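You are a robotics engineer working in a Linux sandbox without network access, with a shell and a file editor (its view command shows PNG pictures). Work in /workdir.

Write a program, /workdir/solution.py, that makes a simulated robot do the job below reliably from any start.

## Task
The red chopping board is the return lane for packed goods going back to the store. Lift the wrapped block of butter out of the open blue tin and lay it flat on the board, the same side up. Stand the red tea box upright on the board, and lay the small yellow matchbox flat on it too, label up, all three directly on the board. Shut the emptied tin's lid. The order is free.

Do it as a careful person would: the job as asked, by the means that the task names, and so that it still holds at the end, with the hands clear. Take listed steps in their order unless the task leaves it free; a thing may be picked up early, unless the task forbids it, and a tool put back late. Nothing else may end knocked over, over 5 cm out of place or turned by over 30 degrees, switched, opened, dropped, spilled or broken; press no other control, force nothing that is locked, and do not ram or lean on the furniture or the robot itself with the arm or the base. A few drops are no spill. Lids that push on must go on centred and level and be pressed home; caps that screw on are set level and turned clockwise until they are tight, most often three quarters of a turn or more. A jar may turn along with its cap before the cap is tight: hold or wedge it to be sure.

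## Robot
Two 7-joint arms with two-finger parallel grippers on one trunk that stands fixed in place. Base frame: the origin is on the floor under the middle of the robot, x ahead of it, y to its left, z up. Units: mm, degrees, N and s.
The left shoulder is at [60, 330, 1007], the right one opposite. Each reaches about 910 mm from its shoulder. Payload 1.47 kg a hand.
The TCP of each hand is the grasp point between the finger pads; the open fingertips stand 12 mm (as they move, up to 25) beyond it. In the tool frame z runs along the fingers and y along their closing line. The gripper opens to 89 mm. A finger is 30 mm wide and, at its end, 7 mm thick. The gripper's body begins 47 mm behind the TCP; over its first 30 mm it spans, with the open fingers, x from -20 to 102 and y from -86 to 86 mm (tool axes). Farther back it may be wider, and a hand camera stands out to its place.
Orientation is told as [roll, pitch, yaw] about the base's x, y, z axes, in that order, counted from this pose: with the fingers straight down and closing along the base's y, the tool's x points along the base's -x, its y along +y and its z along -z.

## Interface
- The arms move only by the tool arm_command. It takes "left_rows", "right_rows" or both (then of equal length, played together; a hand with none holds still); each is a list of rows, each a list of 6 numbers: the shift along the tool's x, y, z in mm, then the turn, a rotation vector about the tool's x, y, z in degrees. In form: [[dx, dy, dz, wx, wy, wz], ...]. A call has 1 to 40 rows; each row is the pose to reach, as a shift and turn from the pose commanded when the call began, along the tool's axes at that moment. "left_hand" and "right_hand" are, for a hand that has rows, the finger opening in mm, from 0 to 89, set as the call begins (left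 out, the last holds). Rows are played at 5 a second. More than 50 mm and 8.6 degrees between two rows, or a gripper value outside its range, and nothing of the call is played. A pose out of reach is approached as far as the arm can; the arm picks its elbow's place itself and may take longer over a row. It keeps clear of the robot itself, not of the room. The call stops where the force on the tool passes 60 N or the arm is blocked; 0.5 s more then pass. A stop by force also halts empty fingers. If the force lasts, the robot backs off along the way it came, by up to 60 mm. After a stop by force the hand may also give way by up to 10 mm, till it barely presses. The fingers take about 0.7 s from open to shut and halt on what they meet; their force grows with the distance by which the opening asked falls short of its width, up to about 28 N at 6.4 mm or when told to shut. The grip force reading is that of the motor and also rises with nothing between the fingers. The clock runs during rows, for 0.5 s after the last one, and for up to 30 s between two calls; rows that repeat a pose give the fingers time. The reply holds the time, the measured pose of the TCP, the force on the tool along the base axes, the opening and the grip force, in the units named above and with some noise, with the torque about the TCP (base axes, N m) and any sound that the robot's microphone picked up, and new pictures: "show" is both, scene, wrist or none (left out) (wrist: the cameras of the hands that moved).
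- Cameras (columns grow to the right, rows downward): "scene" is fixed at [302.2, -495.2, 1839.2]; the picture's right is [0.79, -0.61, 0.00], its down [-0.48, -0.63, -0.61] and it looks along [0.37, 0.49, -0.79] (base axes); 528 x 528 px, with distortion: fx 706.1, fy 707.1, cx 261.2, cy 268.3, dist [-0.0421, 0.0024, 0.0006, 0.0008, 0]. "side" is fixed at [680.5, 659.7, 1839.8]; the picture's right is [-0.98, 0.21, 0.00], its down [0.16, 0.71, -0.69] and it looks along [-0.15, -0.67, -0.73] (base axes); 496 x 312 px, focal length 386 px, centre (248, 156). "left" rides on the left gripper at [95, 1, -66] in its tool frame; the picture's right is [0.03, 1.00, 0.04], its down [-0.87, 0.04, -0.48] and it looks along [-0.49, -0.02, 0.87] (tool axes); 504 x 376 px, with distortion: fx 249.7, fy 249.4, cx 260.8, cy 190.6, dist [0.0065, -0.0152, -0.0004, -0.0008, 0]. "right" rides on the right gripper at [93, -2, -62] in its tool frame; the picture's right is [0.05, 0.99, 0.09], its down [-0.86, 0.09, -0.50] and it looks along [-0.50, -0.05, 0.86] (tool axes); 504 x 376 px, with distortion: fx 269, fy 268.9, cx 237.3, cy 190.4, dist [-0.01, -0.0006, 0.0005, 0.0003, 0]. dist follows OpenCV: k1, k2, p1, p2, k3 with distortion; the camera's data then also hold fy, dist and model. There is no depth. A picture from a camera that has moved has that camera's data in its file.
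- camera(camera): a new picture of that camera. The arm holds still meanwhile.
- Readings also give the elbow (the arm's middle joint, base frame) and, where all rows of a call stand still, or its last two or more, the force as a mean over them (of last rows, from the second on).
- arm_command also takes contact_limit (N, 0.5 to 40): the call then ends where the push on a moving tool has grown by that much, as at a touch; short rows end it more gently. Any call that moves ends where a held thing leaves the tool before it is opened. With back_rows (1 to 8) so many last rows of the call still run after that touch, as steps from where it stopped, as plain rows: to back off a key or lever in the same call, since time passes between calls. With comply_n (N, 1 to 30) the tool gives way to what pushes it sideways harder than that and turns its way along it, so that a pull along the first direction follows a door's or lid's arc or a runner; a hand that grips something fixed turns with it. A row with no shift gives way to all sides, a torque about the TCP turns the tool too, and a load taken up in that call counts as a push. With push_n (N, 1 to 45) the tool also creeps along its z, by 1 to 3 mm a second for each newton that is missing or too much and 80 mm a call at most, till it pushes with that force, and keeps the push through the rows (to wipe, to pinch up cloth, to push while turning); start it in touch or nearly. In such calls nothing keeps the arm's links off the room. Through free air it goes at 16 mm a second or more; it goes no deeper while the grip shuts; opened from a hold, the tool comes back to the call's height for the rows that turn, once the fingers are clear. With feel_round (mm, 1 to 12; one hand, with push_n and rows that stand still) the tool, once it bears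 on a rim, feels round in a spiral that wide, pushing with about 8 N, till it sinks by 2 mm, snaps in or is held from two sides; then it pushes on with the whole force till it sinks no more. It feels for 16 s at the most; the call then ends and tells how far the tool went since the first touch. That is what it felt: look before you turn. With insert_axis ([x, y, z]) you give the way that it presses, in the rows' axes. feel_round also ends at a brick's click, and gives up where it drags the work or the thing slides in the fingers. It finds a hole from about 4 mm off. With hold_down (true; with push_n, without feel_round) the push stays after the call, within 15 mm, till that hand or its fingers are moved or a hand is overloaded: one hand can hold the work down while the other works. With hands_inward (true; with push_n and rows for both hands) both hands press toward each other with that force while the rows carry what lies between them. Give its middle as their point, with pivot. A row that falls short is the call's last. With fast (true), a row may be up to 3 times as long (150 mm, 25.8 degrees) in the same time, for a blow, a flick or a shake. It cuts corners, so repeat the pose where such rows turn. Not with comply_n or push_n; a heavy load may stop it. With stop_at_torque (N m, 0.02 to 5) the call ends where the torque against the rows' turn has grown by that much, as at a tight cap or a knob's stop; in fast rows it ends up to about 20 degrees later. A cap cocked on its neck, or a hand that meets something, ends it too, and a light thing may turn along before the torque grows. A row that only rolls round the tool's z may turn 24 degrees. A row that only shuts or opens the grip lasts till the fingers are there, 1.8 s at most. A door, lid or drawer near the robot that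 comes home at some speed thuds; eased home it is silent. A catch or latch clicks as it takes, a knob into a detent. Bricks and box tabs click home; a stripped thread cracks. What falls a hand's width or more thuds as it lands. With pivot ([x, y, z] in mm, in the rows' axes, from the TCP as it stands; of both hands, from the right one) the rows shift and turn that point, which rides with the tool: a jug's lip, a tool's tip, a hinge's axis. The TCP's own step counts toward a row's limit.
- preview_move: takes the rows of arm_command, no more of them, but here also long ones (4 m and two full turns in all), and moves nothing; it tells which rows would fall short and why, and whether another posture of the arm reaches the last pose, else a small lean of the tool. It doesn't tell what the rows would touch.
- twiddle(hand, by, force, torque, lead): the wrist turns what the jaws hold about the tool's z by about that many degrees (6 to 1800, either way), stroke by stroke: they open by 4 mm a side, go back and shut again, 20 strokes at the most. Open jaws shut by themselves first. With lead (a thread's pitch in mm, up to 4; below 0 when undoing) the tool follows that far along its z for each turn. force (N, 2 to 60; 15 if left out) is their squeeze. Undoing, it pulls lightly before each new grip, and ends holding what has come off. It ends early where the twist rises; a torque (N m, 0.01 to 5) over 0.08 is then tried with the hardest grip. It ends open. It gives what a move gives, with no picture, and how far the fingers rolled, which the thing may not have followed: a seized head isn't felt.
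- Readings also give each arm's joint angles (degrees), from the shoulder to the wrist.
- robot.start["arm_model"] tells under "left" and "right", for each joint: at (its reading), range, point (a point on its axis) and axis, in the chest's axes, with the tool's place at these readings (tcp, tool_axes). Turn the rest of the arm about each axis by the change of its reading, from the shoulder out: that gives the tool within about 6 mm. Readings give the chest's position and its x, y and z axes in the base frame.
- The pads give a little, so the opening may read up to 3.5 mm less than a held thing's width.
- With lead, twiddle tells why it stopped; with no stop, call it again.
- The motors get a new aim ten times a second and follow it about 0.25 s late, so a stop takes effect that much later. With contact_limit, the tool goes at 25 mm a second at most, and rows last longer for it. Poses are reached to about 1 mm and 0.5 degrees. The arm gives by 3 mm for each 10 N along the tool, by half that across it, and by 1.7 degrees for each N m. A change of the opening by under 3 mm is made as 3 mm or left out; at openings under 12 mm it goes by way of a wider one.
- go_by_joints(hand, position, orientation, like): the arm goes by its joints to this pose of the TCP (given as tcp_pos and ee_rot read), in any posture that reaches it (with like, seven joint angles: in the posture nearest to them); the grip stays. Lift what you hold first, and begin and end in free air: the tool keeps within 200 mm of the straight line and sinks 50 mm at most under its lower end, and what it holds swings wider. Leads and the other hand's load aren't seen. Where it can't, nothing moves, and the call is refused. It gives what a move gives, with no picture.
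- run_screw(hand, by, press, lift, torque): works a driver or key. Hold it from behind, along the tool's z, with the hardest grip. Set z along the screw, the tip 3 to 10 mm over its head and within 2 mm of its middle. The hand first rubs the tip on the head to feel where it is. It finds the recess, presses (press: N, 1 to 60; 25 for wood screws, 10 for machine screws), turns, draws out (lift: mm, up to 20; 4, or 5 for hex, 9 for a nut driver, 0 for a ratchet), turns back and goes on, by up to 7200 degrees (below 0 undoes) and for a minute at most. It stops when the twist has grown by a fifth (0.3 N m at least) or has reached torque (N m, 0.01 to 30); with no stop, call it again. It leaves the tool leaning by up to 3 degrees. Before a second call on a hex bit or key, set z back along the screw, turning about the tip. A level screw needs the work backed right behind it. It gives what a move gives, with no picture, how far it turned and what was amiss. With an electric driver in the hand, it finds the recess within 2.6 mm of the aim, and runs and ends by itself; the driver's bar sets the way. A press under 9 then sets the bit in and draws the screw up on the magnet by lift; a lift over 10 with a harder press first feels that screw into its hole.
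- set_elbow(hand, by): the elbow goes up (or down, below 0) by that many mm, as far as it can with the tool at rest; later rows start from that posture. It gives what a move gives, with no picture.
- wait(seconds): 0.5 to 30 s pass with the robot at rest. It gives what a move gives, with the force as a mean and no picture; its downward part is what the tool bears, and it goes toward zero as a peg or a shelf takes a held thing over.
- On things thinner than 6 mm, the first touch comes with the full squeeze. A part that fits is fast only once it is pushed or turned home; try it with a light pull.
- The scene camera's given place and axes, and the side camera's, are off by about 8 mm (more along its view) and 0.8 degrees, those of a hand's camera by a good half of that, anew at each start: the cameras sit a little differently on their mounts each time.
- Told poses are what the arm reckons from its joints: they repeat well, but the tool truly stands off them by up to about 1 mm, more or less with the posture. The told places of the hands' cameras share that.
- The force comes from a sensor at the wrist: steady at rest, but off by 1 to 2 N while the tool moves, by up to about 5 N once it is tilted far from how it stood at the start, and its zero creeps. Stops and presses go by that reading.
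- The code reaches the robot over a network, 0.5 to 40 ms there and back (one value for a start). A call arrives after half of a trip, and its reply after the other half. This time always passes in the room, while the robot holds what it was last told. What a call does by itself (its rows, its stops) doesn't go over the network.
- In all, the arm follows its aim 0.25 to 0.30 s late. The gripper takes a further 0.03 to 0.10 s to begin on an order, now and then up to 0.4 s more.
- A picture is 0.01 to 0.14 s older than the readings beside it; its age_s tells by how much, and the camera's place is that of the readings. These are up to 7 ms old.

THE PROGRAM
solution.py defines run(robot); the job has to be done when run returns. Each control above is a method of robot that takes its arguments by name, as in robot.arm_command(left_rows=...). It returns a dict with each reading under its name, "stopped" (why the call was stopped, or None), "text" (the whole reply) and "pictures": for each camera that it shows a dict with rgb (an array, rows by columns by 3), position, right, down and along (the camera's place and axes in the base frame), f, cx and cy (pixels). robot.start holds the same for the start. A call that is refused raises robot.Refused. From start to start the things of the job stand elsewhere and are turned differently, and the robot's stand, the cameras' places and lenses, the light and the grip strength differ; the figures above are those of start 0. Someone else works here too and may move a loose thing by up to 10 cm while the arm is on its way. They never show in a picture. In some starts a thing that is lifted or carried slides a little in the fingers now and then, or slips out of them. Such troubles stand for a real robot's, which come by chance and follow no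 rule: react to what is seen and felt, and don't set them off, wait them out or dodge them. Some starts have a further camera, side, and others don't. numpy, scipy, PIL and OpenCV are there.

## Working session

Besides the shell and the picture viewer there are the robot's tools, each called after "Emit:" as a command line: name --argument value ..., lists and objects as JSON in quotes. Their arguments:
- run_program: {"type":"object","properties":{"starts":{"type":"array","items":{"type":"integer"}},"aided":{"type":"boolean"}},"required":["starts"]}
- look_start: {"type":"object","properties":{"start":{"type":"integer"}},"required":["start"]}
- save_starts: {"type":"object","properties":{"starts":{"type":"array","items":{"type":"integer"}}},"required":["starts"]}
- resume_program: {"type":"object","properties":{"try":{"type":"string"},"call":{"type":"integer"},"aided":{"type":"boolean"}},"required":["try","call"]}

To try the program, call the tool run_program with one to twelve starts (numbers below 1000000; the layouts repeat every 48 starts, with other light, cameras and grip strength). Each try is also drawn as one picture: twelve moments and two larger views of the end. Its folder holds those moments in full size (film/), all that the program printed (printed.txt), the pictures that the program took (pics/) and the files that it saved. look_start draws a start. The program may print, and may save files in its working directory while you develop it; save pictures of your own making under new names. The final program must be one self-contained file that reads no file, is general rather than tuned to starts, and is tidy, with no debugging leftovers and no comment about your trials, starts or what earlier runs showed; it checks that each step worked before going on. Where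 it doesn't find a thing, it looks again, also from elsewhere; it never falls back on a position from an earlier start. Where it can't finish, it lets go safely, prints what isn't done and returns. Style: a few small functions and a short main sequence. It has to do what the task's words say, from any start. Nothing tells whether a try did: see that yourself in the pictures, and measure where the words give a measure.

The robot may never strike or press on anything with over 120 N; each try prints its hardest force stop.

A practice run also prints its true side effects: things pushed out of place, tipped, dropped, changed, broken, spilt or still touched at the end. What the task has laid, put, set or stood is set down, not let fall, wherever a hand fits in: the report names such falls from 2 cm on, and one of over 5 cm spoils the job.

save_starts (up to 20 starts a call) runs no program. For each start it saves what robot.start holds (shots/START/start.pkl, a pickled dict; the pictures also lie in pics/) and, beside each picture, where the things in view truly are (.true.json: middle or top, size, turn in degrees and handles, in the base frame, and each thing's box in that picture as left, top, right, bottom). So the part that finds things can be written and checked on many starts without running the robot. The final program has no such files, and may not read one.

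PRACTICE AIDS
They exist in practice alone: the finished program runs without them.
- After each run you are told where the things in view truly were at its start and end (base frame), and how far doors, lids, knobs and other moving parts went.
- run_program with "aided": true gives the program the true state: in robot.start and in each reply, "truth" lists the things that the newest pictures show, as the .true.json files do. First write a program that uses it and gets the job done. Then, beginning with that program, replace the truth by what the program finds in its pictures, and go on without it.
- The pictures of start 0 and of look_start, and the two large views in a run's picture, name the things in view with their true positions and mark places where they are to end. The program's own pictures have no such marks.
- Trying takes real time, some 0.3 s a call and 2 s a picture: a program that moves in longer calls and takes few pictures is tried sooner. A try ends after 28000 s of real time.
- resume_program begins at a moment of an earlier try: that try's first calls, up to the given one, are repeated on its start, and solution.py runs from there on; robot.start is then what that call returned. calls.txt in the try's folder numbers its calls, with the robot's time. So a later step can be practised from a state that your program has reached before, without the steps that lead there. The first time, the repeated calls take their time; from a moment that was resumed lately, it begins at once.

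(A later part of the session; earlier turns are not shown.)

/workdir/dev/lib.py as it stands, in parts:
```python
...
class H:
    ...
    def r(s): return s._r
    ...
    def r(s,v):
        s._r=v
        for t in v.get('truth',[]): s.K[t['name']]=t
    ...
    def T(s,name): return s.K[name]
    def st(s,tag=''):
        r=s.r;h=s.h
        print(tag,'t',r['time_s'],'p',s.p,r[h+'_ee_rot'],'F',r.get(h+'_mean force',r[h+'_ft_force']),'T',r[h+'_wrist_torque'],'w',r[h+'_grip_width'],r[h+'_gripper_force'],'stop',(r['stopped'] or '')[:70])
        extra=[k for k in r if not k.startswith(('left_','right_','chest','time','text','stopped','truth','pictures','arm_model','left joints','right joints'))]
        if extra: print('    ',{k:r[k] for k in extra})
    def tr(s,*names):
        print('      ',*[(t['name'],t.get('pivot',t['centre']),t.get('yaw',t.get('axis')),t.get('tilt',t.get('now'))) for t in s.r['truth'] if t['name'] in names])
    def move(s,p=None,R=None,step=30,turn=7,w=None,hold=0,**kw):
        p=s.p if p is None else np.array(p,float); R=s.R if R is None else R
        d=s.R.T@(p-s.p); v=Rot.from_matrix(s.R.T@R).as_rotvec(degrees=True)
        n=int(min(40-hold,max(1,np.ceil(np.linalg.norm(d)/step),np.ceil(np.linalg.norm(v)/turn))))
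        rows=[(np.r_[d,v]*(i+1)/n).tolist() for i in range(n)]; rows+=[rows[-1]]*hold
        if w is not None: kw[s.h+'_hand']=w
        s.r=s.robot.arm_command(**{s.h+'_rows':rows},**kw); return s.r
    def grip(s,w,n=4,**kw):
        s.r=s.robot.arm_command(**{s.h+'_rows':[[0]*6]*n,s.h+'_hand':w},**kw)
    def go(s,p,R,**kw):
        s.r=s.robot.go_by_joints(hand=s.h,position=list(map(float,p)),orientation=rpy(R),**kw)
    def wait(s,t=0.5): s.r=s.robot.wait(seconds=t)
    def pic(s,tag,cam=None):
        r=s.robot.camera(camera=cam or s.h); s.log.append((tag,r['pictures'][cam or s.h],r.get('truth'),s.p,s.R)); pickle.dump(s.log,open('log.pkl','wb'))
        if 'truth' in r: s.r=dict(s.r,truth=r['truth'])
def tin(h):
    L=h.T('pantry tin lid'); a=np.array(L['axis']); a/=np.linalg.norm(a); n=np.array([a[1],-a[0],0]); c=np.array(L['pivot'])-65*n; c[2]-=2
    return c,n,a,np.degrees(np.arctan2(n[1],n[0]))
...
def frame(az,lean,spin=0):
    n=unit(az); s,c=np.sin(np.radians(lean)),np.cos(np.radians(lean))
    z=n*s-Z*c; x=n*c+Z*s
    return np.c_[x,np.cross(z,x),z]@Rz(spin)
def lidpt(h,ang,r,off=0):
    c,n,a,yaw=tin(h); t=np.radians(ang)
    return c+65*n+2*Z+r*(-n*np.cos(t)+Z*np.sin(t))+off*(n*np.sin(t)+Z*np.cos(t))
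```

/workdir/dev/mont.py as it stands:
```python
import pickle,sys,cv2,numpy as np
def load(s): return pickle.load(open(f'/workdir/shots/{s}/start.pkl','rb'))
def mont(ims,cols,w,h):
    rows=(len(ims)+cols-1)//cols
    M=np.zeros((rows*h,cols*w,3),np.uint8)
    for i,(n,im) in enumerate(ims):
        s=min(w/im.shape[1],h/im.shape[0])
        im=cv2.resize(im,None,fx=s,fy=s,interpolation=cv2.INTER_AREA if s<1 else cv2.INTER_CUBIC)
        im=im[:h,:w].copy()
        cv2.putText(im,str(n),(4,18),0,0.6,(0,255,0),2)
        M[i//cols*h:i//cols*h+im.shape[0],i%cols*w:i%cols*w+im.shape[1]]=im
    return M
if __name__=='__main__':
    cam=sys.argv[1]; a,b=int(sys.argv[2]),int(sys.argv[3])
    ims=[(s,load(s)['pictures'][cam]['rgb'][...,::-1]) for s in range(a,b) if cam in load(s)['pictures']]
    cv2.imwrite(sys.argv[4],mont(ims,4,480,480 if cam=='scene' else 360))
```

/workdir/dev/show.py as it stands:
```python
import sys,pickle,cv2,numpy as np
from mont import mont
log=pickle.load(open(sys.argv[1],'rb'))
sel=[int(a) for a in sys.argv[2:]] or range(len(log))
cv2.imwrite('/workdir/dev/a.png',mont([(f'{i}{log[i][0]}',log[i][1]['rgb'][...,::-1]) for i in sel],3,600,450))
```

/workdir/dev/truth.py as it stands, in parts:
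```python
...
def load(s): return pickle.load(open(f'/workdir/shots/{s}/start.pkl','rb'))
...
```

Emit:
run_program --starts '[3,20]' --aided true

```text
start 3: the program ran to its end; ended at 34 s after 23 calls; force stops 0; side effects: none; picture: runs/007_start3/film.png
truly, at the start (base frame, mm): butter middle [682.0, -317.0, 917.0], turned -117.0 degrees; chopping board middle [768.0, -11.0, 901.0], turned -178.0 degrees; tea box middle [539.0, -27.0, 955.0], turned 95.0 degrees; matchbox middle [587.0, 218.0, 903.0], turned 4.0 degrees; pantry tin lid middle [743.0, -305.0, 1062.0], turned to 79.6 degrees (shut 0.0, open 105.0); matchbox tray middle [587.0, 218.0, 901.0], slid to 0.0 (shut 0.0, open 38.0); mate cup middle [529.0, 329.0, 943.0], turned -138.0 degrees; coffee cup middle [833.0, 153.0, 1390.0], turned -152.0 degrees
truly, at the end (base frame, mm): butter middle [685.0, -315.0, 916.0], turned -118.0 degrees; chopping board middle [768.0, -11.0, 901.0], turned -178.0 degrees; tea box middle [539.0, -27.0, 955.0], turned 95.0 degrees; matchbox middle [587.0, 218.0, 903.0], turned 4.0 degrees; pantry tin lid middle [769.0, -301.0, 1061.0], turned to 102.3 degrees (shut 0.0, open 105.0); pantry tin middle [688.0, -312.0, 945.0], turned -82.0 degrees; straw tin middle [954.0, -326.0, 995.0], turned 131.0 degrees; thermos flask middle [943.0, -448.0, 1033.0], turned 144.0 degrees; glass bowl middle [958.0, -159.0, 946.0], turned -111.0 degrees; lid middle [909.0, -564.0, 1019.0], turned -103.0 degrees; storage jar middle [909.0, -564.0, 959.0], turned -103.0 degrees; lid middle [794.0, -676.0, 1039.0], turned -105.0 degrees; storage jar middle [794.0, -676.0, 969.0], turned -105.0 degrees; matchbox tray middle [587.0, 218.0,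 901.0], slid to 0.0 (shut 0.0, open 38.0); mate cup middle [529.0, 329.0, 943.0], turned -138.0 degrees; coffee cup middle [833.0, 153.0, 1390.0], turned -152.0 degrees
truly, parts that move: pantry tin lid turns from 0 (shut) to 105 (open) degrees: 79.6 at the start, 79.6 to 102.3 on the way, 102.3 at the end; matchbox tray slides from 0 (shut) to 38 (open) mm: 0 at the start, 0 to 0 on the way, 0 at the end
 t 4.9 p [ 644.4 -317.3 1142.9] [-0.2, 49.7, -172.5] F [0.1, 1.5, -1.1] T [-0.13, -0.12, -0.15] w 0.0 23.0 stop 
 t 6.9 p [ 689.  -310.9 1115. ] [0.3, 50.2, -172.6] F [0.34, 1.34, -1.48] T [-0.1, -0.16, -0.13] w 0.0 22.5 stop 
open 82 t 9.0 p [ 707.5 -309.3 1120.5] [0.3, 50.2, -172.1] F [0.11, 1.62, -1.39] T [-0.14, -0.18, -0.18] w 0.0 22.9 stop 
      
open 92 t 11.2 p [ 726.7 -306.1 1123.7] [-0.7, 49.9, -172.9] F [-0.01, 1.65, -1.34] T [-0.14, -0.16, -0.19] w 0.0 22.8 stop 
      
open 102 t 13.3 p [ 745.9 -303.7 1122.4] [0.3, 50.2, -172.5] F [0.22, 1.57, -1.35] T [-0.14, -0.15, -0.17] w 0.0 23.0 stop 
      
 t 18.3 p [ 657.4 -315.6 1105.2] [0.2, 0.0, -27.2] F [-0.3, 0.7, 0.5] T [-0.11, -0.04, 0.0] w 0.0 22.7 stop 
 t 21.6 p [ 681.7 -317.1  967.6] [-0.1, 0.0, -26.9] F [-0.01, 0.29, 0.41] T [-0.03, 0.01, 0.01] w 45.6 0.2 stop 
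       ('butter', [682.0, -317.0, 917.0], -117.0, 0) ('pantry tin lid', [752.0, -303.0, 997.0], [-0.13, 0.99, 0.0], 101.1)
touch t 23.8 p [ 681.9 -316.8  958.5] [-0.1, 0.1, -26.9] F [-0.4, 0.3, 0.8] T [-0.06, -0.07, 0.01] w 45.6 0.0 stop stopped in row 8 (right hand): the force on the tool changed by as muc
drag3 t 25.8 p [ 686.  -312.3  957.3] [0.0, 0.0, -26.8] F [-0.8, 0.1, 2.5] T [0.01, -0.04, 0.03] w 45.6 0.0 stop 
       ('butter', [682.0, -317.0, 917.0], -117.0, 0) ('pantry tin lid', [752.0, -303.0, 997.0], [-0.13, 0.99, 0.0], 101.2)
drag6 t 27.7 p [ 690.3 -309.8  956.7] [-0.2, 0.0, -26.9] F [-2.8, -0.7, 6.0] T [-0.1, 0.04, 0.02] w 46.4 1.0 stop 
       ('butter', [686.0, -315.0, 916.0], -117.0, 0) ('pantry tin lid', [752.0, -303.0, 997.0], [-0.13, 0.99, 0.0], 101.2)
twist6 t 30.2 p [ 690.8 -308.7  956.6] [0.0, -0.1, -36.7] F [-1.0, 0.0, 6.8] T [-0.05, 0.08, 0.1] w 46.0 0.8 stop 
       ('butter', [686.0, -315.0, 916.0], -117.0, 0) ('pantry tin lid', [752.0, -303.0, 997.0], [-0.13, 0.99, 0.0], 101.2)
twist15 t 32.8 p [ 691.1 -309.   953.8] [0.1, -0.4, -46.3] F [-2.4, -2.2, 14.2] T [-0.07, 0.07, 0.35] w 46.4 2.1 stop 
       ('butter', [685.0, -315.0, 915.0], -118.0, 0) ('pantry tin lid', [752.0, -303.0, 997.0], [-0.13, 0.99, 0.0], 102.2)
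 t 34.1 p [ 690.9 -309.5 1023.9] [-0.2, 0.0, -46.8] F [0.0, 0.6, 0.7] T [-0.09, 0.0, 0.01] w 45.6 0.1 stop

start 20: the program ran to its end; ended at 35 s after 23 calls; force stops 0; side effects: none; picture: runs/007_start20/film.png
truly, at the start (base frame, mm): butter middle [640.0, -231.0, 931.0], turned 135.0 degrees; chopping board middle [760.0, 88.0, 915.0], turned 167.0 degrees; tea box middle [517.0, 13.0, 969.0], turned 92.0 degrees; matchbox middle [721.0, 413.0, 917.0], turned -99.0 degrees; pantry tin lid middle [725.0, -230.0, 1075.0], turned to 97.6 degrees (shut 0.0, open 105.0); pantry tin middle [649.0, -236.0, 959.0], turned -85.0 degrees
truly, at the end (base frame, mm): butter middle [646.0, -237.0, 930.0], turned 143.0 degrees; chopping board middle [760.0, 88.0, 915.0], turned 167.0 degrees; tea box middle [517.0, 13.0, 969.0], turned 92.0 degrees; matchbox middle [721.0, 413.0, 917.0], turned -99.0 degrees; pantry tin lid middle [733.0, -229.0, 1073.0], turned to 105.0 degrees (shut 0.0, open 105.0); pantry tin middle [649.0, -237.0, 959.0], turned -85.0 degrees; thermos flask middle [790.0, -365.0, 1046.0], turned 136.0 degrees; lid middle [790.0, -365.0, 1191.0], turned 136.0 degrees; straw tin middle [966.0, -261.0, 1009.0], turned 129.0 degrees; glass bowl middle [934.0, -80.0, 959.0], turned -115.0 degrees; lid middle [922.0, -479.0, 1033.0], turned -170.0 degrees; lid middle [733.0, -596.0, 1053.0], turned -81.0 degrees; storage jar middle [922.0, -479.0, 973.0], turned -170.0 degrees; storage jar middle [733.0, -596.0, 983.0], turned -81.0 degrees; biscuit pack middle [583.0, -236.0, 618.0], turned -103.0 degrees; highball middle [771.0, -289.0, 1441.0], turned -104.0 degrees
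truly, parts that move: pantry tin lid turns from 0 (shut) to 105 (open) degrees: 97.6 at the start, 97.6 to 105 on the way, 105 at the end
 t 5.3 p [ 640.1 -237.1 1180.2] [-0.1, 49.9, -175.1] F [-0.2, 0.2, -0.6] T [0.0, -0.08, -0.01] w 0.0 22.5 stop 
 t 7.5 p [ 683.4 -234.4 1137.6] [0.0, 50.2, -174.7] F [-0.17, 0.13, -0.26] T [0.0, -0.04, -0.02] w 0.0 22.8 stop 
open 94 t 9.1 p [ 690.8 -232.4 1137.1] [0.1, 49.8, -174.6] F [0.01, 0.03, -0.13] T [0.0, -0.02, -0.01] w 0.0 23.0 stop 
      
open 98 t 10.8 p [ 698.6 -232.9 1137.2] [0.0, 50.2, -174.8] F [0.06, 0.0, -0.08] T [0.01, -0.01, 0.0] w 0.0 23.2 stop 
      
open 102 t 12.6 p [ 707.  -231.5 1137.1] [0.0, 50.1, -175.3] F [-0.38, -0.02, -0.29] T [0.02, -0.08, 0.0] w 0.0 22.9 stop 
      
 t 18.6 p [ 618.6 -239.7 1119. ] [-0.1, 0.1, 45.0] F [-0.2, 0.0, -0.1] T [0.01, -0.04, 0.0] w 0.0 23.0 stop 
 t 22.0 p [ 640.2 -231.3  982.4] [0.3, -0.2, 45.0] F [-0.13, -0.46, -0.16] T [0.07, -0.01, -0.01] w 45.6 0.1 stop 
       ('butter', [640.0, -231.0, 931.0], 135.0, 0) ('pantry tin lid', [713.0, -231.0, 1011.0], [-0.09, 1.0, 0.0], 100.9)
touch t 24.3 p [ 640.5 -231.   972.8] [0.3, -0.1, 45.0] F [-0.1, 0.1, -0.1] T [-0.01, -0.03, 0.0] w 45.6 0.0 stop stopped in row 9 (right hand): the force on the tool changed by as muc
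drag3 t 26.2 p [ 645.3 -233.9  971.5] [0.2, -0.2, 45.0] F [-1.0, 0.3, 2.9] T [-0.04, -0.04, -0.02] w 45.6 0.1 stop 
       ('butter', [642.0, -232.0, 930.0], 135.0, 0) ('pantry tin lid', [713.0, -231.0, 1011.0], [-0.09, 1.0, 0.0], 100.9)
drag6 t 28.2 p [ 649.8 -236.8  971.3] [0.3, -0.2, 44.9] F [-1.8, 1.0, 5.9] T [-0.06, 0.08, -0.05] w 45.9 1.0 stop 
       ('butter', [646.0, -234.0, 930.0], 135.0, 0) ('pantry tin lid', [713.0, -231.0, 1011.0], [-0.09, 1.0, 0.0], 100.9)
twist6 t 30.9 p [ 650.8 -237.9  971.3] [-0.1, -0.2, 54.7] F [-1.2, -0.2, 6.5] T [0.02, 0.09, -0.09] w 45.6 1.0 stop 
       ('butter', [647.0, -236.0, 930.0], 139.0, 0) ('pantry tin lid', [714.0, -231.0, 1011.0], [-0.09, 1.0, 0.0], 100.9)
twist15 t 33.5 p [ 650.9 -237.9  968.7] [-0.2, -0.4, 64.0] F [-4.5, -0.2, 15.3] T [0.04, -0.01, -0.42] w 45.9 1.7 stop 
       ('butter', [647.0, -237.0, 929.0], 143.0, 0) ('pantry tin lid', [714.0, -230.0, 1011.0], [-0.09, 1.0, 0.0], 105.0)
 t 34.6 p [ 650.6 -238.  1037.5] [0.1, -0.1, 65.0] F [-0.2, -0.1, -0.8] T [0.02, -0.03, 0.0] w 45.6 0.0 stop
```

```bash
cd /workdir; cat runs/007_start3/printed.txt | cut -c1-170 | head -14;  cat runs/007_start20/printed.txt | cut -c1-170 | head -14
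```

```text
 t 4.9 p [ 644.4 -317.3 1142.9] [-0.2, 49.7, -172.5] F [0.1, 1.5, -1.1] T [-0.13, -0.12, -0.15] w 0.0 23.0 stop 
 t 6.9 p [ 689.  -310.9 1115. ] [0.3, 50.2, -172.6] F [0.34, 1.34, -1.48] T [-0.1, -0.16, -0.13] w 0.0 22.5 stop 
open 82 t 9.0 p [ 707.5 -309.3 1120.5] [0.3, 50.2, -172.1] F [0.11, 1.62, -1.39] T [-0.14, -0.18, -0.18] w 0.0 22.9 stop 
      
open 92 t 11.2 p [ 726.7 -306.1 1123.7] [-0.7, 49.9, -172.9] F [-0.01, 1.65, -1.34] T [-0.14, -0.16, -0.19] w 0.0 22.8 stop 
      
open 102 t 13.3 p [ 745.9 -303.7 1122.4] [0.3, 50.2, -172.5] F [0.22, 1.57, -1.35] T [-0.14, -0.15, -0.17] w 0.0 23.0 stop 
      
 t 18.3 p [ 657.4 -315.6 1105.2] [0.2, 0.0, -27.2] F [-0.3, 0.7, 0.5] T [-0.11, -0.04, 0.0] w 0.0 22.7 stop 
 t 21.6 p [ 681.7 -317.1  967.6] [-0.1, 0.0, -26.9] F [-0.01, 0.29, 0.41] T [-0.03, 0.01, 0.01] w 45.6 0.2 stop 
       ('butter', [682.0, -317.0, 917.0], -117.0, 0) ('pantry tin lid', [752.0, -303.0, 997.0], [-0.13, 0.99, 0.0], 101.1)
touch t 23.8 p [ 681.9 -316.8  958.5] [-0.1, 0.1, -26.9] F [-0.4, 0.3, 0.8] T [-0.06, -0.07, 0.01] w 45.6 0.0 stop stopped in row 8 (right hand): the force on the tool ch
drag3 t 25.8 p [ 686.  -312.3  957.3] [0.0, 0.0, -26.8] F [-0.8, 0.1, 2.5] T [0.01, -0.04, 0.03] w 45.6 0.0 stop 
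       ('butter', [682.0, -317.0, 917.0], -117.0, 0) ('pantry tin lid', [752.0, -303.0, 997.0], [-0.13, 0.99, 0.0], 101.2)
 t 5.3 p [ 640.1 -237.1 1180.2] [-0.1, 49.9, -175.1] F [-0.2, 0.2, -0.6] T [0.0, -0.08, -0.01] w 0.0 22.5 stop 
 t 7.5 p [ 683.4 -234.4 1137.6] [0.0, 50.2, -174.7] F [-0.17, 0.13, -0.26] T [0.0, -0.04, -0.02] w 0.0 22.8 stop 
open 94 t 9.1 p [ 690.8 -232.4 1137.1] [0.1, 49.8, -174.6] F [0.01, 0.03, -0.13] T [0.0, -0.02, -0.01] w 0.0 23.0 stop 
      
open 98 t 10.8 p [ 698.6 -232.9 1137.2] [0.0, 50.2, -174.8] F [0.06, 0.0, -0.08] T [0.01, -0.01, 0.0] w 0.0 23.2 stop 
      
open 102 t 12.6 p [ 707.  -231.5 1137.1] [0.0, 50.1, -175.3] F [-0.38, -0.02, -0.29] T [0.02, -0.08, 0.0] w 0.0 22.9 stop 
      
 t 18.6 p [ 618.6 -239.7 1119. ] [-0.1, 0.1, 45.0] F [-0.2, 0.0, -0.1] T [0.01, -0.04, 0.0] w 0.0 23.0 stop 
 t 22.0 p [ 640.2 -231.3  982.4] [0.3, -0.2, 45.0] F [-0.13, -0.46, -0.16] T [0.07, -0.01, -0.01] w 45.6 0.1 stop 
       ('butter', [640.0, -231.0, 931.0], 135.0, 0) ('pantry tin lid', [713.0, -231.0, 1011.0], [-0.09, 1.0, 0.0], 100.9)
touch t 24.3 p [ 640.5 -231.   972.8] [0.3, -0.1, 45.0] F [-0.1, 0.1, -0.1] T [-0.01, -0.03, 0.0] w 45.6 0.0 stop stopped in row 9 (right hand): the force on the tool cha
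drag3 t 26.2 p [ 645.3 -233.9  971.5] [0.2, -0.2, 45.0] F [-1.0, 0.3, 2.9] T [-0.04, -0.04, -0.02] w 45.6 0.1 stop 
       ('butter', [642.0, -232.0, 930.0], 135.0, 0) ('pantry tin lid', [713.0, -231.0, 1011.0], [-0.09, 1.0, 0.0], 100.9)
```

```bash
cd /workdir; cat > dev/e3.py <<'E'
def rel(h):
    c,n,a,yaw=tin(h); b=h.T('butter'); d=np.array(b['centre'])-c
    print('      butter in tin %.0f %.0f z %.0f yaw %.0f tilt %s'%(d@n,d@a,b['centre'][2],(b['yaw']-yaw+90)%180-90,b['tilt']),'tin',c,'%.1f'%yaw,'lid',h.T('pantry tin lid')['now'])
def run(robot):
    h=H(robot,'right'); c,n,a,yaw=tin(h)
    like=[10,20,0,80,0,120,0]
    h.go(c-n*150+Z*150,frame(yaw,30),like=like); h.st(); print(h.r['right_joint angles'])
    h.move(c-n*65+Z*65,frame(yaw,30)); h.st(); h.pic('look'); rel(h)
    # profile by touch: closing axis along the width, push the tin either way
    R=frame(yaw,0,180)
    h.move(c-n*30+Z*45,frame(yaw,0,90),w=0); h.move(c-n*30+Z*45,frame(yaw,0,170),turn=12);h.move(c-n*20+Z*45,R); print(h.r['right_joint angles']); h.st()
    for w,zs in ((0,(-10,-20,-30)),(30,(-25,-33))):
      for z in zs:
        out=[]
        for sg in (1,-1):
            c,n,a,yaw=tin(h); h.move(c-n*20+Z*z,R,w=w,hold=2)
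            g={0:{-10:50,-20:40,-30:31},30:{-25:24,-33:18}}[w][z]
            h.move(h.p+sg*a*g,R,step=6,hold=2); c2=tin(h)[0]; out.append((round(sg*(h.p-c2)@a,1),round(sg*(c2-c)@a,1)))
        print('w',w,'z',z,out,h.p[2]-c2[2])
    h.move(c-n*20+Z*-25); h.move(c-n*30+Z*45); h.pic('x'); rel(h)
    c,n,a,yaw=tin(h); b=h.T('butter'); d=np.array(b['centre'])-c
    # front-wall straddle, push the left end
    R=frame(yaw,0,90); h.move(c-n*60+Z*45,R,w=44,turn=8)
    p=c+n*(-62+3-22)+a*(d@a+40)
    h.move(p+Z*35,R); h.move(p+Z*(-60-7+23.5),R,step=5,contact_limit=2); h.st('down'); h.pic('straddle')
    h.move(h.p-Z*8,R,step=1,contact_limit=1.5); h.st('bottom'); print(h.p[2]-c[2]); h.move(p+Z*(-60-7+23.5),R)
    for k in range(4):
        h.move(h.p+n*9,R,step=3,hold=1); h.st('push'); rel(h)
    h.move(h.p-n*10); h.move(h.p+Z*80); h.pic('after')
E
cat dev/lib.py dev/e3.py > solution.py; cat > dev/out.sh <<'E'
#!/bin/bash
d=$(ls -d /workdir/runs/*_start$1 | tail -1); cut -c1-${2:-170} $d/printed.txt
E
chmod +x dev/out.sh
```

```text
(no output)
```

Emit:
run_program --starts '[31]' --aided true

```text
start 31: the program ran to its end; ended at 60 s after 42 calls; force stops 1, the hardest at 270 N; side effects: none; picture: runs/008_start31/film.png
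truly, at the start (base frame, mm): butter middle [374.0, -629.0, 921.0], turned -147.0 degrees; chopping board middle [665.0, -450.0, 905.0], turned 122.0 degrees; tea box middle [360.0, -454.0, 959.0], turned -72.0 degrees; matchbox middle [546.0, -174.0, 907.0], turned 10.0 degrees; pantry tin lid middle [412.0, -694.0, 1066.0], turned to 79.7 degrees (shut 0.0, open 105.0); matchbox tray middle [546.0, -174.0, 905.0], slid to 0.0 (shut 0.0, open 38.0); highball middle [439.0, -760.0, 1432.0], turned -144.0 degrees
truly, at the end (base frame, mm): 
truly, parts that move: pantry tin lid turns from 0 (shut) to 105 (open) degrees: 79.7 at the start, 79.7 to 79.7 on the way, 79.7 at the end; matchbox tray slides from 0 (shut) to 38 (open) mm: 0 at the start, 0 to 0 on the way, 0 at the end
 t 3.0 p [ 296.9 -522.9 1148.6] [0.1, 30.1, 124.1] F [0.1, -0.2, 0.2] T [0.04, 0.01, -0.01] w 88.7 0.0 stop 
[-31.8, -55.3, 0.8, 139.6, -12.4, 68.4, 26.6]
 t 4.3 p [ 343.6 -592.8 1065.1] [0.0, 30.1, 123.9] F [-0.2, 0.1, 0.4] T [0.01, -0.03, -0.01] w 88.7 0.1 stop 
      butter in tin -19 5 z 921 yaw 89 tilt 0 tin [ 380.6 -647.1  999. ] -56.0 lid 79.7
[-115.7, -22.3, 61.2, 113.5, 19.5, 78.3, 175.3]
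 t 10.8 p [ 370.9 -630.3 1043.7] [-0.4, -0.1, -55.8] F [0.2, -0.2, 0.1] T [0.02, 0.03, -0.01] w 0.0 16.3 stop 
w 0 z -10 [(np.float64(49.3), np.float64(0.0)), (np.float64(50.1), np.float64(0.0))] -9.100000000000023
w 0 z -20 [(np.float64(40.5), np.float64(0.0)), (np.float64(39.8), np.float64(0.0))] -20.5
w 0 z -30 [(np.float64(30.3), np.float64(0.0)), (np.float64(31.1), np.float64(0.0))] -30.0
w 30 z -25 [(np.float64(24.6), np.float64(0.0)), (np.float64(24.4), np.float64(0.0))] -25.5
w 30 z -33 [(np.float64(18.3), np.float64(0.0)), (np.float64(18.1), np.float64(0.0))] -33.299999999999955
      butter in tin -19 5 z 921 yaw 89 tilt 0 tin [ 380.6 -647.1  999. ] -56.0 lid 79.7
down t 50.9 p [ 372.8 -554.8 1034.8] [-0.1, -0.1, 34.0] F [0.1, 0.2, 0.7] T [0.01, 0.01, 0.0] w 44.0 0.6 stop stopped in row 1 (right hand): the force on the tool changed by as muc
bottom t 51.8 p [ 372.7 -555.  1035.2] [-0.1, -0.1, 34.0] F [0.0, 0.0, 0.8] T [0.01, -0.01, 0.0] w 44.0 0.0 stop stopped in row 2 (right hand): the force on the tool changed by as muc
36.200000000000045
push t 54.2 p [ 377.  -561.8  995.2] [-0.3, 0.1, 34.1] F [0.0, 0.0, 0.6] T [0.0, -0.01, 0.0] w 44.0 0.1 stop 
     {'stops so far': '1, the hardest at 270 N'}
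      butter in tin -19 5 z 921 yaw 89 tilt 0 tin [ 380.6 -647.1  999. ] -56.0 lid 79.7
push t 55.5 p [ 382.1 -569.7  995.3] [0.0, 0.0, 33.8] F [0.2, 0.2, 0.2] T [-0.04, 0.01, 0.01] w 44.0 0.0 stop 
     {'stops so far': '1, the hardest at 270 N'}
      butter in tin -19 5 z 921 yaw 89 tilt 0 tin [ 380.6 -647.1  999. ] -56.0 lid 79.7
push t 56.9 p [ 386.8 -577.5  995.5] [0.0, 0.0, 33.9] F [0.2, -0.1, 0.4] T [0.01, 0.03, -0.01] w 44.0 0.0 stop 
     {'stops so far': '1, the hardest at 270 N'}
      butter in tin -19 5 z 921 yaw 89 tilt 0 tin [ 380.6 -647.1  999. ] -56.0 lid 79.7
push t 58.2 p [ 392.6 -584.5  995.2] [0.1, 0.0, 34.3] F [0.2, 0.1, 0.3] T [-0.01, 0.03, -0.01] w 44.0 0.1 stop 
     {'stops so far': '1, the hardest at 270 N'}
      butter in tin -19 5 z 921 yaw 89 tilt 0 tin [ 380.6 -647.1  999. ] -56.0 lid 79.7
```

```bash
cd /workdir; dev/out.sh 31 | head -14
```

```text
 t 3.0 p [ 296.9 -522.9 1148.6] [0.1, 30.1, 124.1] F [0.1, -0.2, 0.2] T [0.04, 0.01, -0.01] w 88.7 0.0 stop 
[-31.8, -55.3, 0.8, 139.6, -12.4, 68.4, 26.6]
 t 4.3 p [ 343.6 -592.8 1065.1] [0.0, 30.1, 123.9] F [-0.2, 0.1, 0.4] T [0.01, -0.03, -0.01] w 88.7 0.1 stop 
      butter in tin -19 5 z 921 yaw 89 tilt 0 tin [ 380.6 -647.1  999. ] -56.0 lid 79.7
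[-115.7, -22.3, 61.2, 113.5, 19.5, 78.3, 175.3]
 t 10.8 p [ 370.9 -630.3 1043.7] [-0.4, -0.1, -55.8] F [0.2, -0.2, 0.1] T [0.02, 0.03, -0.01] w 0.0 16.3 stop 
w 0 z -10 [(np.float64(49.3), np.float64(0.0)), (np.float64(50.1), np.float64(0.0))] -9.100000000000023
w 0 z -20 [(np.float64(40.5), np.float64(0.0)), (np.float64(39.8), np.float64(0.0))] -20.5
w 0 z -30 [(np.float64(30.3), np.float64(0.0)), (np.float64(31.1), np.float64(0.0))] -30.0
w 30 z -25 [(np.float64(24.6), np.float64(0.0)), (np.float64(24.4), np.float64(0.0))] -25.5
w 30 z -33 [(np.float64(18.3), np.float64(0.0)), (np.float64(18.1), np.float64(0.0))] -33.299999999999955
      butter in tin -19 5 z 921 yaw 89 tilt 0 tin [ 380.6 -647.1  999. ] -56.0 lid 79.7
down t 50.9 p [ 372.8 -554.8 1034.8] [-0.1, -0.1, 34.0] F [0.1, 0.2, 0.7] T [0.01, 0.01, 0.0] w 44.0 0.6 stop stopped in row 1 (right hand): the force on the tool changed
bottom t 51.8 p [ 372.7 -555.  1035.2] [-0.1, -0.1, 34.0] F [0.0, 0.0, 0.8] T [0.01, -0.01, 0.0] w 44.0 0.0 stop stopped in row 2 (right hand): the force on the tool chan
```

```bash
cd /workdir/dev; python3 show.py ../runs/008_start31/log.pkl; python3 - <<'E'
import pickle,cv2,numpy as np
for l in pickle.load(open('../runs/008_start31/log.pkl','rb')): print(l[0],[(t['name'],t['centre']) for t in l[2]])
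a=cv2.imread('a.png'); import glob
f=sorted(glob.glob('../runs/008_start31/film/*'));print(f[-3:])
for i,k in enumerate((-3,-1)):
    a[450:900,600*(i+1):600*(i+2)]=cv2.resize(cv2.imread(f[k]),(600,450))
cv2.imwrite('a.png',cv2.resize(a,None,fx=.8,fy=.8))
E
```

```text
look []
x []
straddle [('butter', [374.0, -629.0, 921.0]), ('chopping board', [665.0, -450.0, 905.0]), ('tea box', [360.0, -451.0, 959.0]), ('matchbox', [546.0, -174.0, 907.0]), ('pantry tin lid', [412.0, -694.0, 1066.0]), ('pantry tin', [381.0, -647.0, 949.0]), ('thermos flask', [470.0, -888.0, 1037.0]), ('glass bowl', [698.0, -703.0, 950.0]), ('straw tin', [581.0, -890.0, 999.0]), ('biscuit pack', [327.0, -569.0, 608.0]), ('matchbox tray', [546.0, -174.0, 905.0])]
after []
['../runs/008_start31/film/09_50s.png', '../runs/008_start31/film/10_56s.png', '../runs/008_start31/film/11_60s.png']
```

View /workdir/dev/a.png

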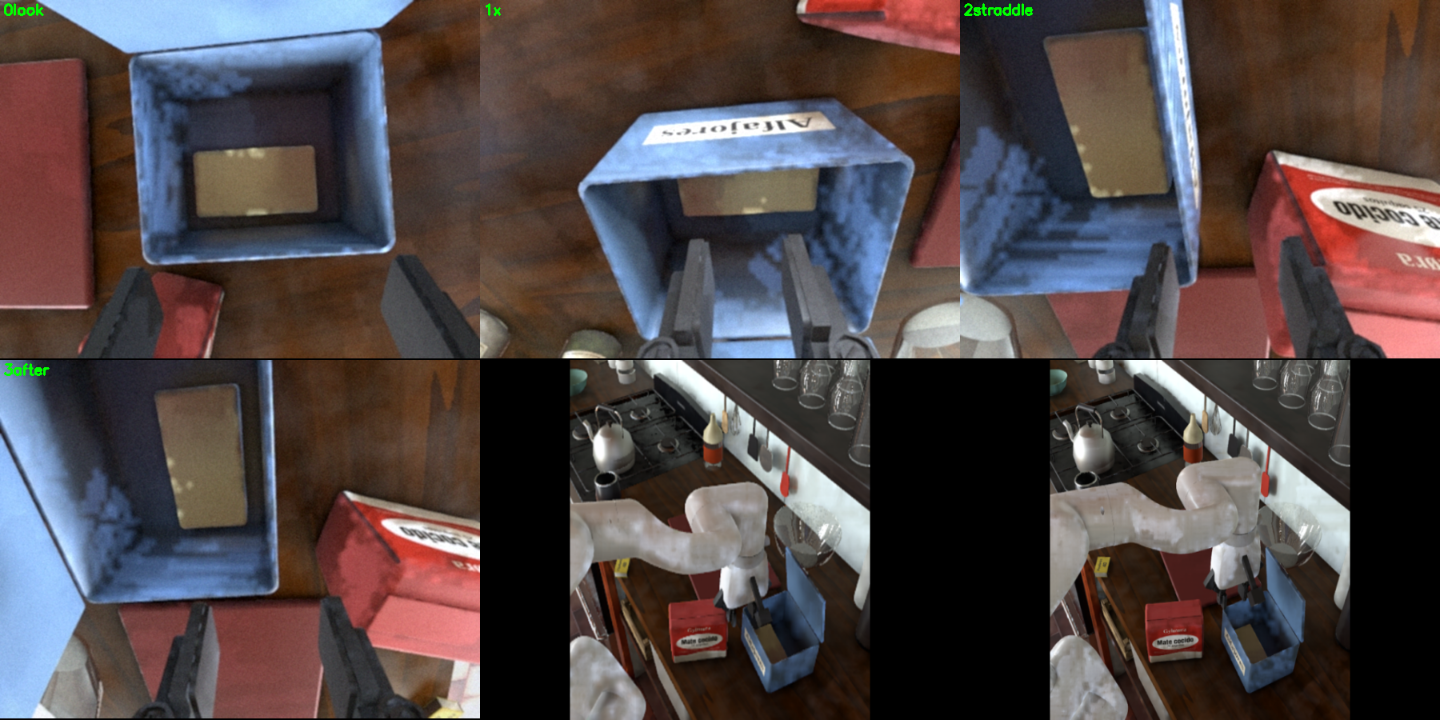

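```bash
cd /workdir; cat > dev/e4.py <<'E'
def rel(h):
    c,n,a,yaw=tin(h); b=h.T('butter'); d=np.array(b['centre'])-c
    print('      butter in tin %.0f %.0f z %.0f yaw %.0f tilt %s'%(d@n,d@a,b['centre'][2],(b['yaw']-yaw+90)%180-90,b['tilt']),'tin',c,'%.1f'%yaw,'lid',h.T('pantry tin lid')['now'], len(h.r['truth']))
def run(robot):
    h=H(robot,'right'); c,n,a,yaw=tin(h)
    like=[10,20,0,80,0,120,0]
    h.go(c-n*150+Z*150,frame(yaw,30),like=like); h.st(); print(h.r['right_joint angles'])
    h.move(c-n*65+Z*65,frame(yaw,30)); h.st(); h.pic('look'); rel(h); h.pic('s','side')
    c,n,a,yaw=tin(h); b=h.T('butter'); d=np.array(b['centre'])-c
    # front-wall straddle, push the left end
    R=frame(yaw,0,90); h.move(c-n*60+Z*45,R,w=44,turn=8)
    p=c+n*(-62+3-22)+a*(d@a+40)
    h.move(p+Z*35,R); h.move(p+Z*(-60-7+23.5),R,step=5,contact_limit=2); h.st('down')
    if h.r['stopped']: return
    h.move(h.p-Z*8,R,step=1,contact_limit=1.5); h.st('bottom'); print(h.p[2]-c[2]); h.move(p+Z*(-60-7+23.5),R,step=3)
    for k in range(4):
        h.move(h.p+n*9,R,step=3,hold=1); h.st('push'); rel(h)
    h.move(h.p-n*10); h.move(h.p+Z*80)
    h.move(c-n*65+Z*65,frame(yaw,30)); h.st(); h.pic('look'); h.pic('s','side'); rel(h)
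    # back push, right end
    c,n,a,yaw=tin(h); b=h.T('butter'); d=np.array(b['centre'])-c
    R=frame(yaw,25,90); h.move(c-n*40+Z*50,R,w=0,turn=8)
    tip=c+n*44+a*(d@a-38)-Z*64; p=tip-25*R[:,2]
    h.move(p-R[:,2]*80,R); h.move(p,R,step=5,contact_limit=2); h.st('down')
    if h.r['stopped']: return
    for k in range(5):
        h.move(h.p-n*8,R,step=3,hold=1); h.st('push'); rel(h)
    h.move(h.p+n*8); h.move(h.p+Z*80)
    h.move(c-n*65+Z*65,frame(yaw,30)); h.st(); h.pic('look'); h.pic('s','side'); rel(h)
E
cat dev/lib.py dev/e4.py > solution.py
```

```text
(no output)
```

Emit:
run_program --starts '[11]' --aided true

```text
start 11: the program ran to its end; ended at 36 s after 21 calls; force stops 0; side effects: biscuit tin is still touched; picture: runs/009_start11/film.png
truly, at the start (base frame, mm): butter middle [717.0, -239.0, 918.0], turned -110.0 degrees; chopping board middle [818.0, 81.0, 902.0], turned 173.0 degrees; tea box middle [573.0, 65.0, 956.0], turned 86.0 degrees; matchbox middle [562.0, 355.0, 904.0], turned -165.0 degrees; pantry tin lid middle [797.0, -248.0, 1064.0], turned to 87.4 degrees (shut 0.0, open 105.0)
truly, at the end (base frame, mm): butter middle [736.0, -248.0, 918.0], turned -120.0 degrees; chopping board middle [818.0, 81.0, 902.0], turned 173.0 degrees; tea box middle [573.0, 65.0, 956.0], turned 86.0 degrees; matchbox middle [562.0, 355.0, 904.0], turned -165.0 degrees; pantry tin lid middle [804.0, -254.0, 1064.0], turned to 87.4 degrees (shut 0.0, open 105.0); pantry tin middle [741.0, -239.0, 946.0], turned -103.0 degrees; thermos flask middle [948.0, -295.0, 1034.0], turned -135.0 degrees; straw tin middle [1055.0, -256.0, 996.0], turned -150.0 degrees; storage jar middle [1027.0, -436.0, 960.0],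 turned -115.0 degrees; glass bowl middle [1010.0, -68.0, 947.0], turned -110.0 degrees; biscuit pack middle [659.0, -250.0, 605.0], turned -101.0 degrees; storage jar middle [848.0, -687.0, 970.0], turned -129.0 degrees; lid middle [848.0, -687.0, 1040.0], turned -129.0 degrees; bag tub middle [698.0, -300.0, 586.0], turned -91.0 degrees
truly, parts that move: pantry tin lid turns from 0 (shut) to 105 (open) degrees: 87.4 at the start, 87.4 to 87.4 on the way, 87.4 at the end
 t 4.4 p [ 587.7 -203.8 1146.3] [-0.1, 29.9, 167.7] F [0.6, -1.2, -0.3] T [0.15, 0.07, 0.08] w 88.8 0.1 stop 
[60.0, -9.0, -37.6, 105.1, -25.4, 58.6, 42.7]
 t 5.9 p [ 671.5 -222.5 1060.3] [0.3, 30.0, 168.3] F [0.5, -1.3, -0.2] T [0.17, 0.05, 0.09] w 88.8 0.1 stop 
      butter in tin -16 -7 z 918 yaw 82 tilt 0 tin [ 734.4 -235.4  996. ] -12.1 lid 87.4 0
down t 13.7 p [ 662.3 -186.   953.8] [0.0, -0.1, 78.0] F [0.2, 0.0, 0.4] T [0.01, 0.03, 0.0] w 44.0 0.1 stop 
bottom t 15.5 p [ 662.9 -185.7  949.8] [-0.1, 0.0, 77.5] F [-0.3, 0.2, 1.0] T [-0.02, -0.01, 0.01] w 44.0 0.1 stop stopped in row 7 (right hand): the force on the tool changed by as muc
-46.200000000000045
push t 17.8 p [ 670.4 -188.2  952.3] [-0.1, -0.1, 78.0] F [0.0, 0.0, 0.1] T [0.01, 0.0, 0.0] w 44.0 0.0 stop 
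      butter in tin -16 -7 z 918 yaw 82 tilt 0 tin [ 734.4 -235.4  996. ] -12.1 lid 87.4 13
push t 19.4 p [ 679.4 -190.   952.4] [-0.1, 0.0, 78.0] F [-0.4, -0.1, 0.1] T [0.0, 0.01, -0.01] w 43.5 0.1 stop 
      butter in tin -12 -8 z 918 yaw 79 tilt 0 tin [ 735.4 -235.4  996. ] -12.1 lid 87.4 13
push t 21.0 p [ 688.  -192.5  952.6] [-0.1, 0.0, 78.0] F [-0.4, -0.1, 0.0] T [0.01, 0.02, -0.02] w 43.5 0.1 stop 
      butter in tin -7 -9 z 918 yaw 75 tilt 0 tin [ 737.4 -237.4  996. ] -12.1 lid 87.4 13
push t 22.5 p [ 696.3 -194.2  952.5] [0.4, -0.2, 78.0] F [-0.4, 0.3, 0.3] T [0.0, -0.02, 0.0] w 43.5 0.1 stop 
      butter in tin -2 -10 z 918 yaw 73 tilt 0 tin [ 739.6 -238.8  996. ] -12.7 lid 87.4 13
 t 28.0 p [ 671.4 -220.9 1062.2] [0.3, 29.9, 168.0] F [0.5, -1.3, -0.2] T [0.17, 0.06, 0.08] w 44.0 0.1 stop 
      butter in tin -2 -11 z 918 yaw 73 tilt 0 tin [ 739.6 -237.8  996. ] -12.7 lid 87.4 0
down t 35.6 p [ 754.5 -291.3  971.1] [-25.1, 0.2, 77.7] F [0.9, -1.0, 0.2] T [0.13, 0.09, 0.04] w 0.0 19.3 stop stopped in row 15 (right hand): the force on the tool changed by as mu
```

```bash
cd /workdir; cat > dev/e5.py <<'E'
def run(robot):
    h=H(robot,'right'); c,n,a,yaw=tin(h)
    like=[10,20,0,80,0,120,0]
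    b=h.T('butter'); bp=np.array(b['centre']); by=(b['yaw']-yaw+90)%180-90+yaw
    h.go(c-n*150+Z*150,frame(yaw,30),like=like)
    h.move(c-n*65+Z*65,frame(yaw,30)); h.pic('look')
    h.move(c-n*40+Z*45,frame(yaw,0,90 if by>yaw else -90),w=66); R=frame(by,0,180)
    h.move(bp*[1,1,0]+Z*(c[2]+35),R); h.wait(); h.st(); print(h.r['right_joint angles']); h.pic('s','side')
    h.move(bp+Z*(18-14+20.5),R,step=5,contact_limit=2); h.st('down'); h.pic('in')
    for w in (58,55,52,49): h.grip(w); h.st('grip %d'%w)
    h.move(h.p+Z*30,R,step=6,hold=3); h.st('lift'); h.pic('s','side');h.tr('butter')
    h.move(h.p+Z*80,Rot.from_rotvec(-15*a,degrees=True).as_matrix()@R,step=10,hold=3); h.st('lift'); h.tr('butter')
    h.move(h.p-n*150,R,step=15,hold=3); h.st('out');  h.move(h.p-Z*85,R,step=15,hold=3); h.st()
    h.move(h.p-Z*40,R,step=3,contact_limit=1.5); h.st('set'); h.wait(); h.st(); h.grip(70); h.move(h.p+Z*120)
    h.pic('s','side'); h.tr('butter','pantry tin')
    h.move(h.p,frame(by,0,90 if by>yaw else -90),w=0); R=frame(yaw,50);h.move(h.p+Z*110,R); tip=lambda q:q-25*R[:,2]
    h.move(tip(lidpt(h,105,138,0)+Z*25),R); h.st(); h.pic('s','side')
    q=lidpt(h,105,135,0)+Z*14; h.move(tip(q+R[:,2]*26),R,step=4,contact_limit=2); h.st('hook'); h.pic('s','side')
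    for an in (95,85,75,65,55,45,35,25,15):
        q=lidpt(h,an,132,0); h.move(tip(q+R[:,2]*20+R[:,0]*17),R,step=5,hold=2); h.st('lid %d'%an); h.tr('pantry tin lid')
    h.move(h.p-Z*50,R,step=3,contact_limit=4); h.st('press'); h.tr('pantry tin lid'); h.move(h.p+Z*60-n*60); h.pic('shut'); h.pic('s','side')
    h.move(h.p+Z*100-n*200)
    g=H(robot,'left'); g.r=h.r; g.K.update(h.K); g.log=h.log
    for name,dz,ws,w0 in (('tea box',60-35+18,(72,70,67,63,0),89),('matchbox',-8+4+23.5,(40,38,35,31,0),56)):
        t=g.T(name); p=np.array(t['centre']); y=(t['yaw']+90)%180-90; R=frame(y,20); p=p+Z*dz
        g.go(p*[1,1,0]+Z*1200-[100,0,0],frame(0,30),like=[10,20,0,80,0,120,0]) if name=='tea box' else g.move(g.p+Z*50)
        g.move(p*[1,1,0]+Z*(p[2]+100)-[50,0,0],frame(0,30),w=89); g.pic(name)
        g.move(p+Z*70,R,w=w0); g.pic(name); g.move(p,R,step=5,contact_limit=2); g.st('down')
        for w in ws: g.grip(w); g.st('grip %d'%w)
        g.move(p+Z*30,R,step=6,hold=3); g.st('lift'); g.move(p-Z*10,R,step=3,contact_limit=1.5); g.st('set'); g.grip(w0); g.move(p+Z*70)
E
cat dev/lib.py dev/e5.py > solution.py
```

```text
(no output)
```

Emit:
run_program --starts '[25]' --aided true

```text
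start 25: the program ran to its end; ended at 127 s after 73 calls; force stops 0; side effects: none; picture: runs/010_start25/film.png
truly, at the start (base frame, mm): butter middle [706.0, -290.0, 923.0], turned 117.0 degrees; chopping board middle [788.0, -11.0, 907.0], turned 163.0 degrees; tea box middle [587.0, 175.0, 961.0], turned -88.0 degrees; matchbox middle [728.0, 238.0, 909.0], turned -178.0 degrees; pantry tin lid middle [784.0, -318.0, 1066.0], turned to 104.3 degrees (shut 0.0, open 105.0)
truly, at the end (base frame, mm): butter middle [564.0, -239.0, 919.0], turned 117.0 degrees; chopping board middle [788.0, -11.0, 907.0], turned 163.0 degrees; tea box middle [566.0, 77.0, 961.0], turned -89.0 degrees; matchbox middle [729.0, 238.0, 909.0], turned -178.0 degrees; pantry tin lid middle [787.0, -319.0, 1065.0], turned to 105.0 degrees (shut 0.0, open 105.0); matchbox tray middle [729.0, 238.0, 906.0], slid to 0.0 (shut 0.0, open 38.0); mate cup middle [602.0, 382.0, 948.0], turned -131.0 degrees; oil dispenser top middle [975.0, 318.0, 1041.0], turned -156.0 degrees; oil dispenser middle [975.0, 318.0, 951.0], turned -156.0 degrees; whisk middle [1073.0, 269.0, 1156.0], turned 173.0 degrees; turner middle [1076.0, 178.0, 1138.0], turned 173.0 degrees; skimmer middle [1052.0, 91.0, 1143.0], turned 173.0 degrees; kettle lid middle [674.0, 623.0, 1051.0], turned 179.0 degrees; pantry tin middle [707.0, -290.0, 951.0], turned -110.0 degrees; stove kettle middle [679.0, 649.0, 1020.0], turned -101.0 degrees; wooden spoon middle [1098.0, 357.0, 1138.0], turned 173.0 degrees
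truly, parts that move: pantry tin lid turns from 0 (shut) to 105 (open) degrees: 104.3 at the start, 104.3 to 105 on the way, 105 at the end; matchbox tray slides from 0 (shut) to 38 (open) mm: 0 at the start, 0 to 0 on the way, 0 at the end; gas cooker oven knob turns from 0 (shut) to 210 (open) degrees: -0 at the start, -0 to -0 on the way, -0 at the end
T [0.02, -0.08, 0.06] w 0.0 23.1 stop 
      
lid 25 t 64.3 p [ 660.8 -272.5 1075.8] [-0.4, 49.9, 159.7] F [-1.46, 0.09, 0.29] T [0.03, -0.13, 0.08] w 0.0 23.0 stop 
      
lid 15 t 66.2 p [ 654.3 -269.8 1052.6] [0.3, 50.1, 160.7] F [-1.12, -0.06, 0.13] T [0.03, -0.11, 0.07] w 0.0 22.3 stop 
      
press t 69.8 p [ 654.8 -270.4 1015.8] [0.3, 50.1, 160.2] F [-1.4, 0.1, 0.6] T [0.01, -0.08, 0.05] w 0.0 22.4 stop stopped in row 15 (right hand): the force on the tool changed by as mu
       ('pantry tin lid', [769.0, -312.0, 1003.0], [0.34, 0.94, 0.0], 105.0)
down t 85.8 p [ 587.1  175.4 1003.8] [0.1, 20.2, 92.0] F [0.4, -0.6, 0.3] T [0.08, 0.06, -0.02] w 88.8 0.0 stop 
grip 72 t 87.3 p [ 586.9  175.1 1004. ] [-0.5, 20.1, 91.8] F [0.13, -0.54, -0.05] T [0.06, 0.04, 0.01] w 72.0 0.0 stop 
grip 70 t 88.6 p [ 586.9  175.1 1004. ] [-0.5, 20.1, 91.8] F [0.14, -0.49, -0.1] T [0.05, 0.03, 0.01] w 68.9 0.2 stop 
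grip 67 t 89.9 p [ 586.9  175.1 1004. ] [-0.4, 20.1, 91.8] F [0.13, -0.5, -0.11] T [0.03, 0.02, 0.01] w 66.0 0.1 stop 
grip 63 t 91.3 p [ 586.9  175.1 1004. ] [-0.4, 20.1, 91.8] F [0.13, -0.48, -0.11] T [0.04, 0.04, 0.0] w 62.9 0.1 stop 
grip 0 t 93.0 p [ 586.9  175.1 1004. ] [-0.4, 20.1, 91.8] F [0.12, -0.47, -0.1] T [0.05, -0.01, 0.02] w 0.0 22.2 stop 
lift t 95.3 p [ 587.1  175.2 1034. ] [0.0, 20.2, 92.0] F [0.13, -0.28, -0.16] T [0.02, 0.01, 0.0] w 0.0 21.8 stop 
set t 98.7 p [586.9 174.9 993.2] [0.2, 19.7, 92.0] F [0.0, -0.3, 0.2] T [0.03, 0.01, 0.01] w 0.0 21.5 stop 
down t 111.1 p [727.4 238.1 928.5] [0.2, 20.0, -177.8] F [0.4, -0.4, 0.0] T [0.05, 0.04, 0.04] w 55.7 0.1 stop 
grip 40 t 113.4 p [727.3 238.1 928.5] [0.2, 20.0, -177.8] F [0.29, -0.37, -0.02] T [0.04, 0.03, 0.04] w 39.6 0.2 stop 
grip 38 t 114.7 p [727.3 238.1 928.5] [0.2, 20.0, -177.8] F [0.31, -0.37, -0.02] T [0.01, 0.03, 0.02] w 39.6 0.0 stop 
grip 35 t 116.4 p [727.9 237.7 928.7] [0.2, 20.0, -177.8] F [0.34, -0.18, 1.26] T [0.02, 0.04, 0.03] w 37.9 18.8 stop 
grip 31 t 117.8 p [727.9 237.6 928.7] [0.2, 20.0, -177.8] F [0.56, -0.07, 2.22] T [0.02, 0.03, 0.03] w 37.9 27.4 stop 
grip 0 t 119.1 p [727.9 237.6 928.7] [0.2, 20.0, -177.8] F [0.52, -0.11, 2.23] T [0.03, 0.03, 0.04] w 37.9 27.3 stop 
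lift t 121.2 p [727.6 238.2 957.9] [0.2, 19.8, -177.8] F [0.27, -0.65, -0.13] T [0.08, 0.02, 0.05] w 37.9 27.0 stop 
set t 124.2 p [728.5 238.  929. ] [-0.1, 19.8, -178.2] F [0.5, -0.4, 0.7] T [0.03, 0.02, 0.05] w 37.9 27.0 stop stopped in row 12 (left hand): the force on the tool changed by as muc
```

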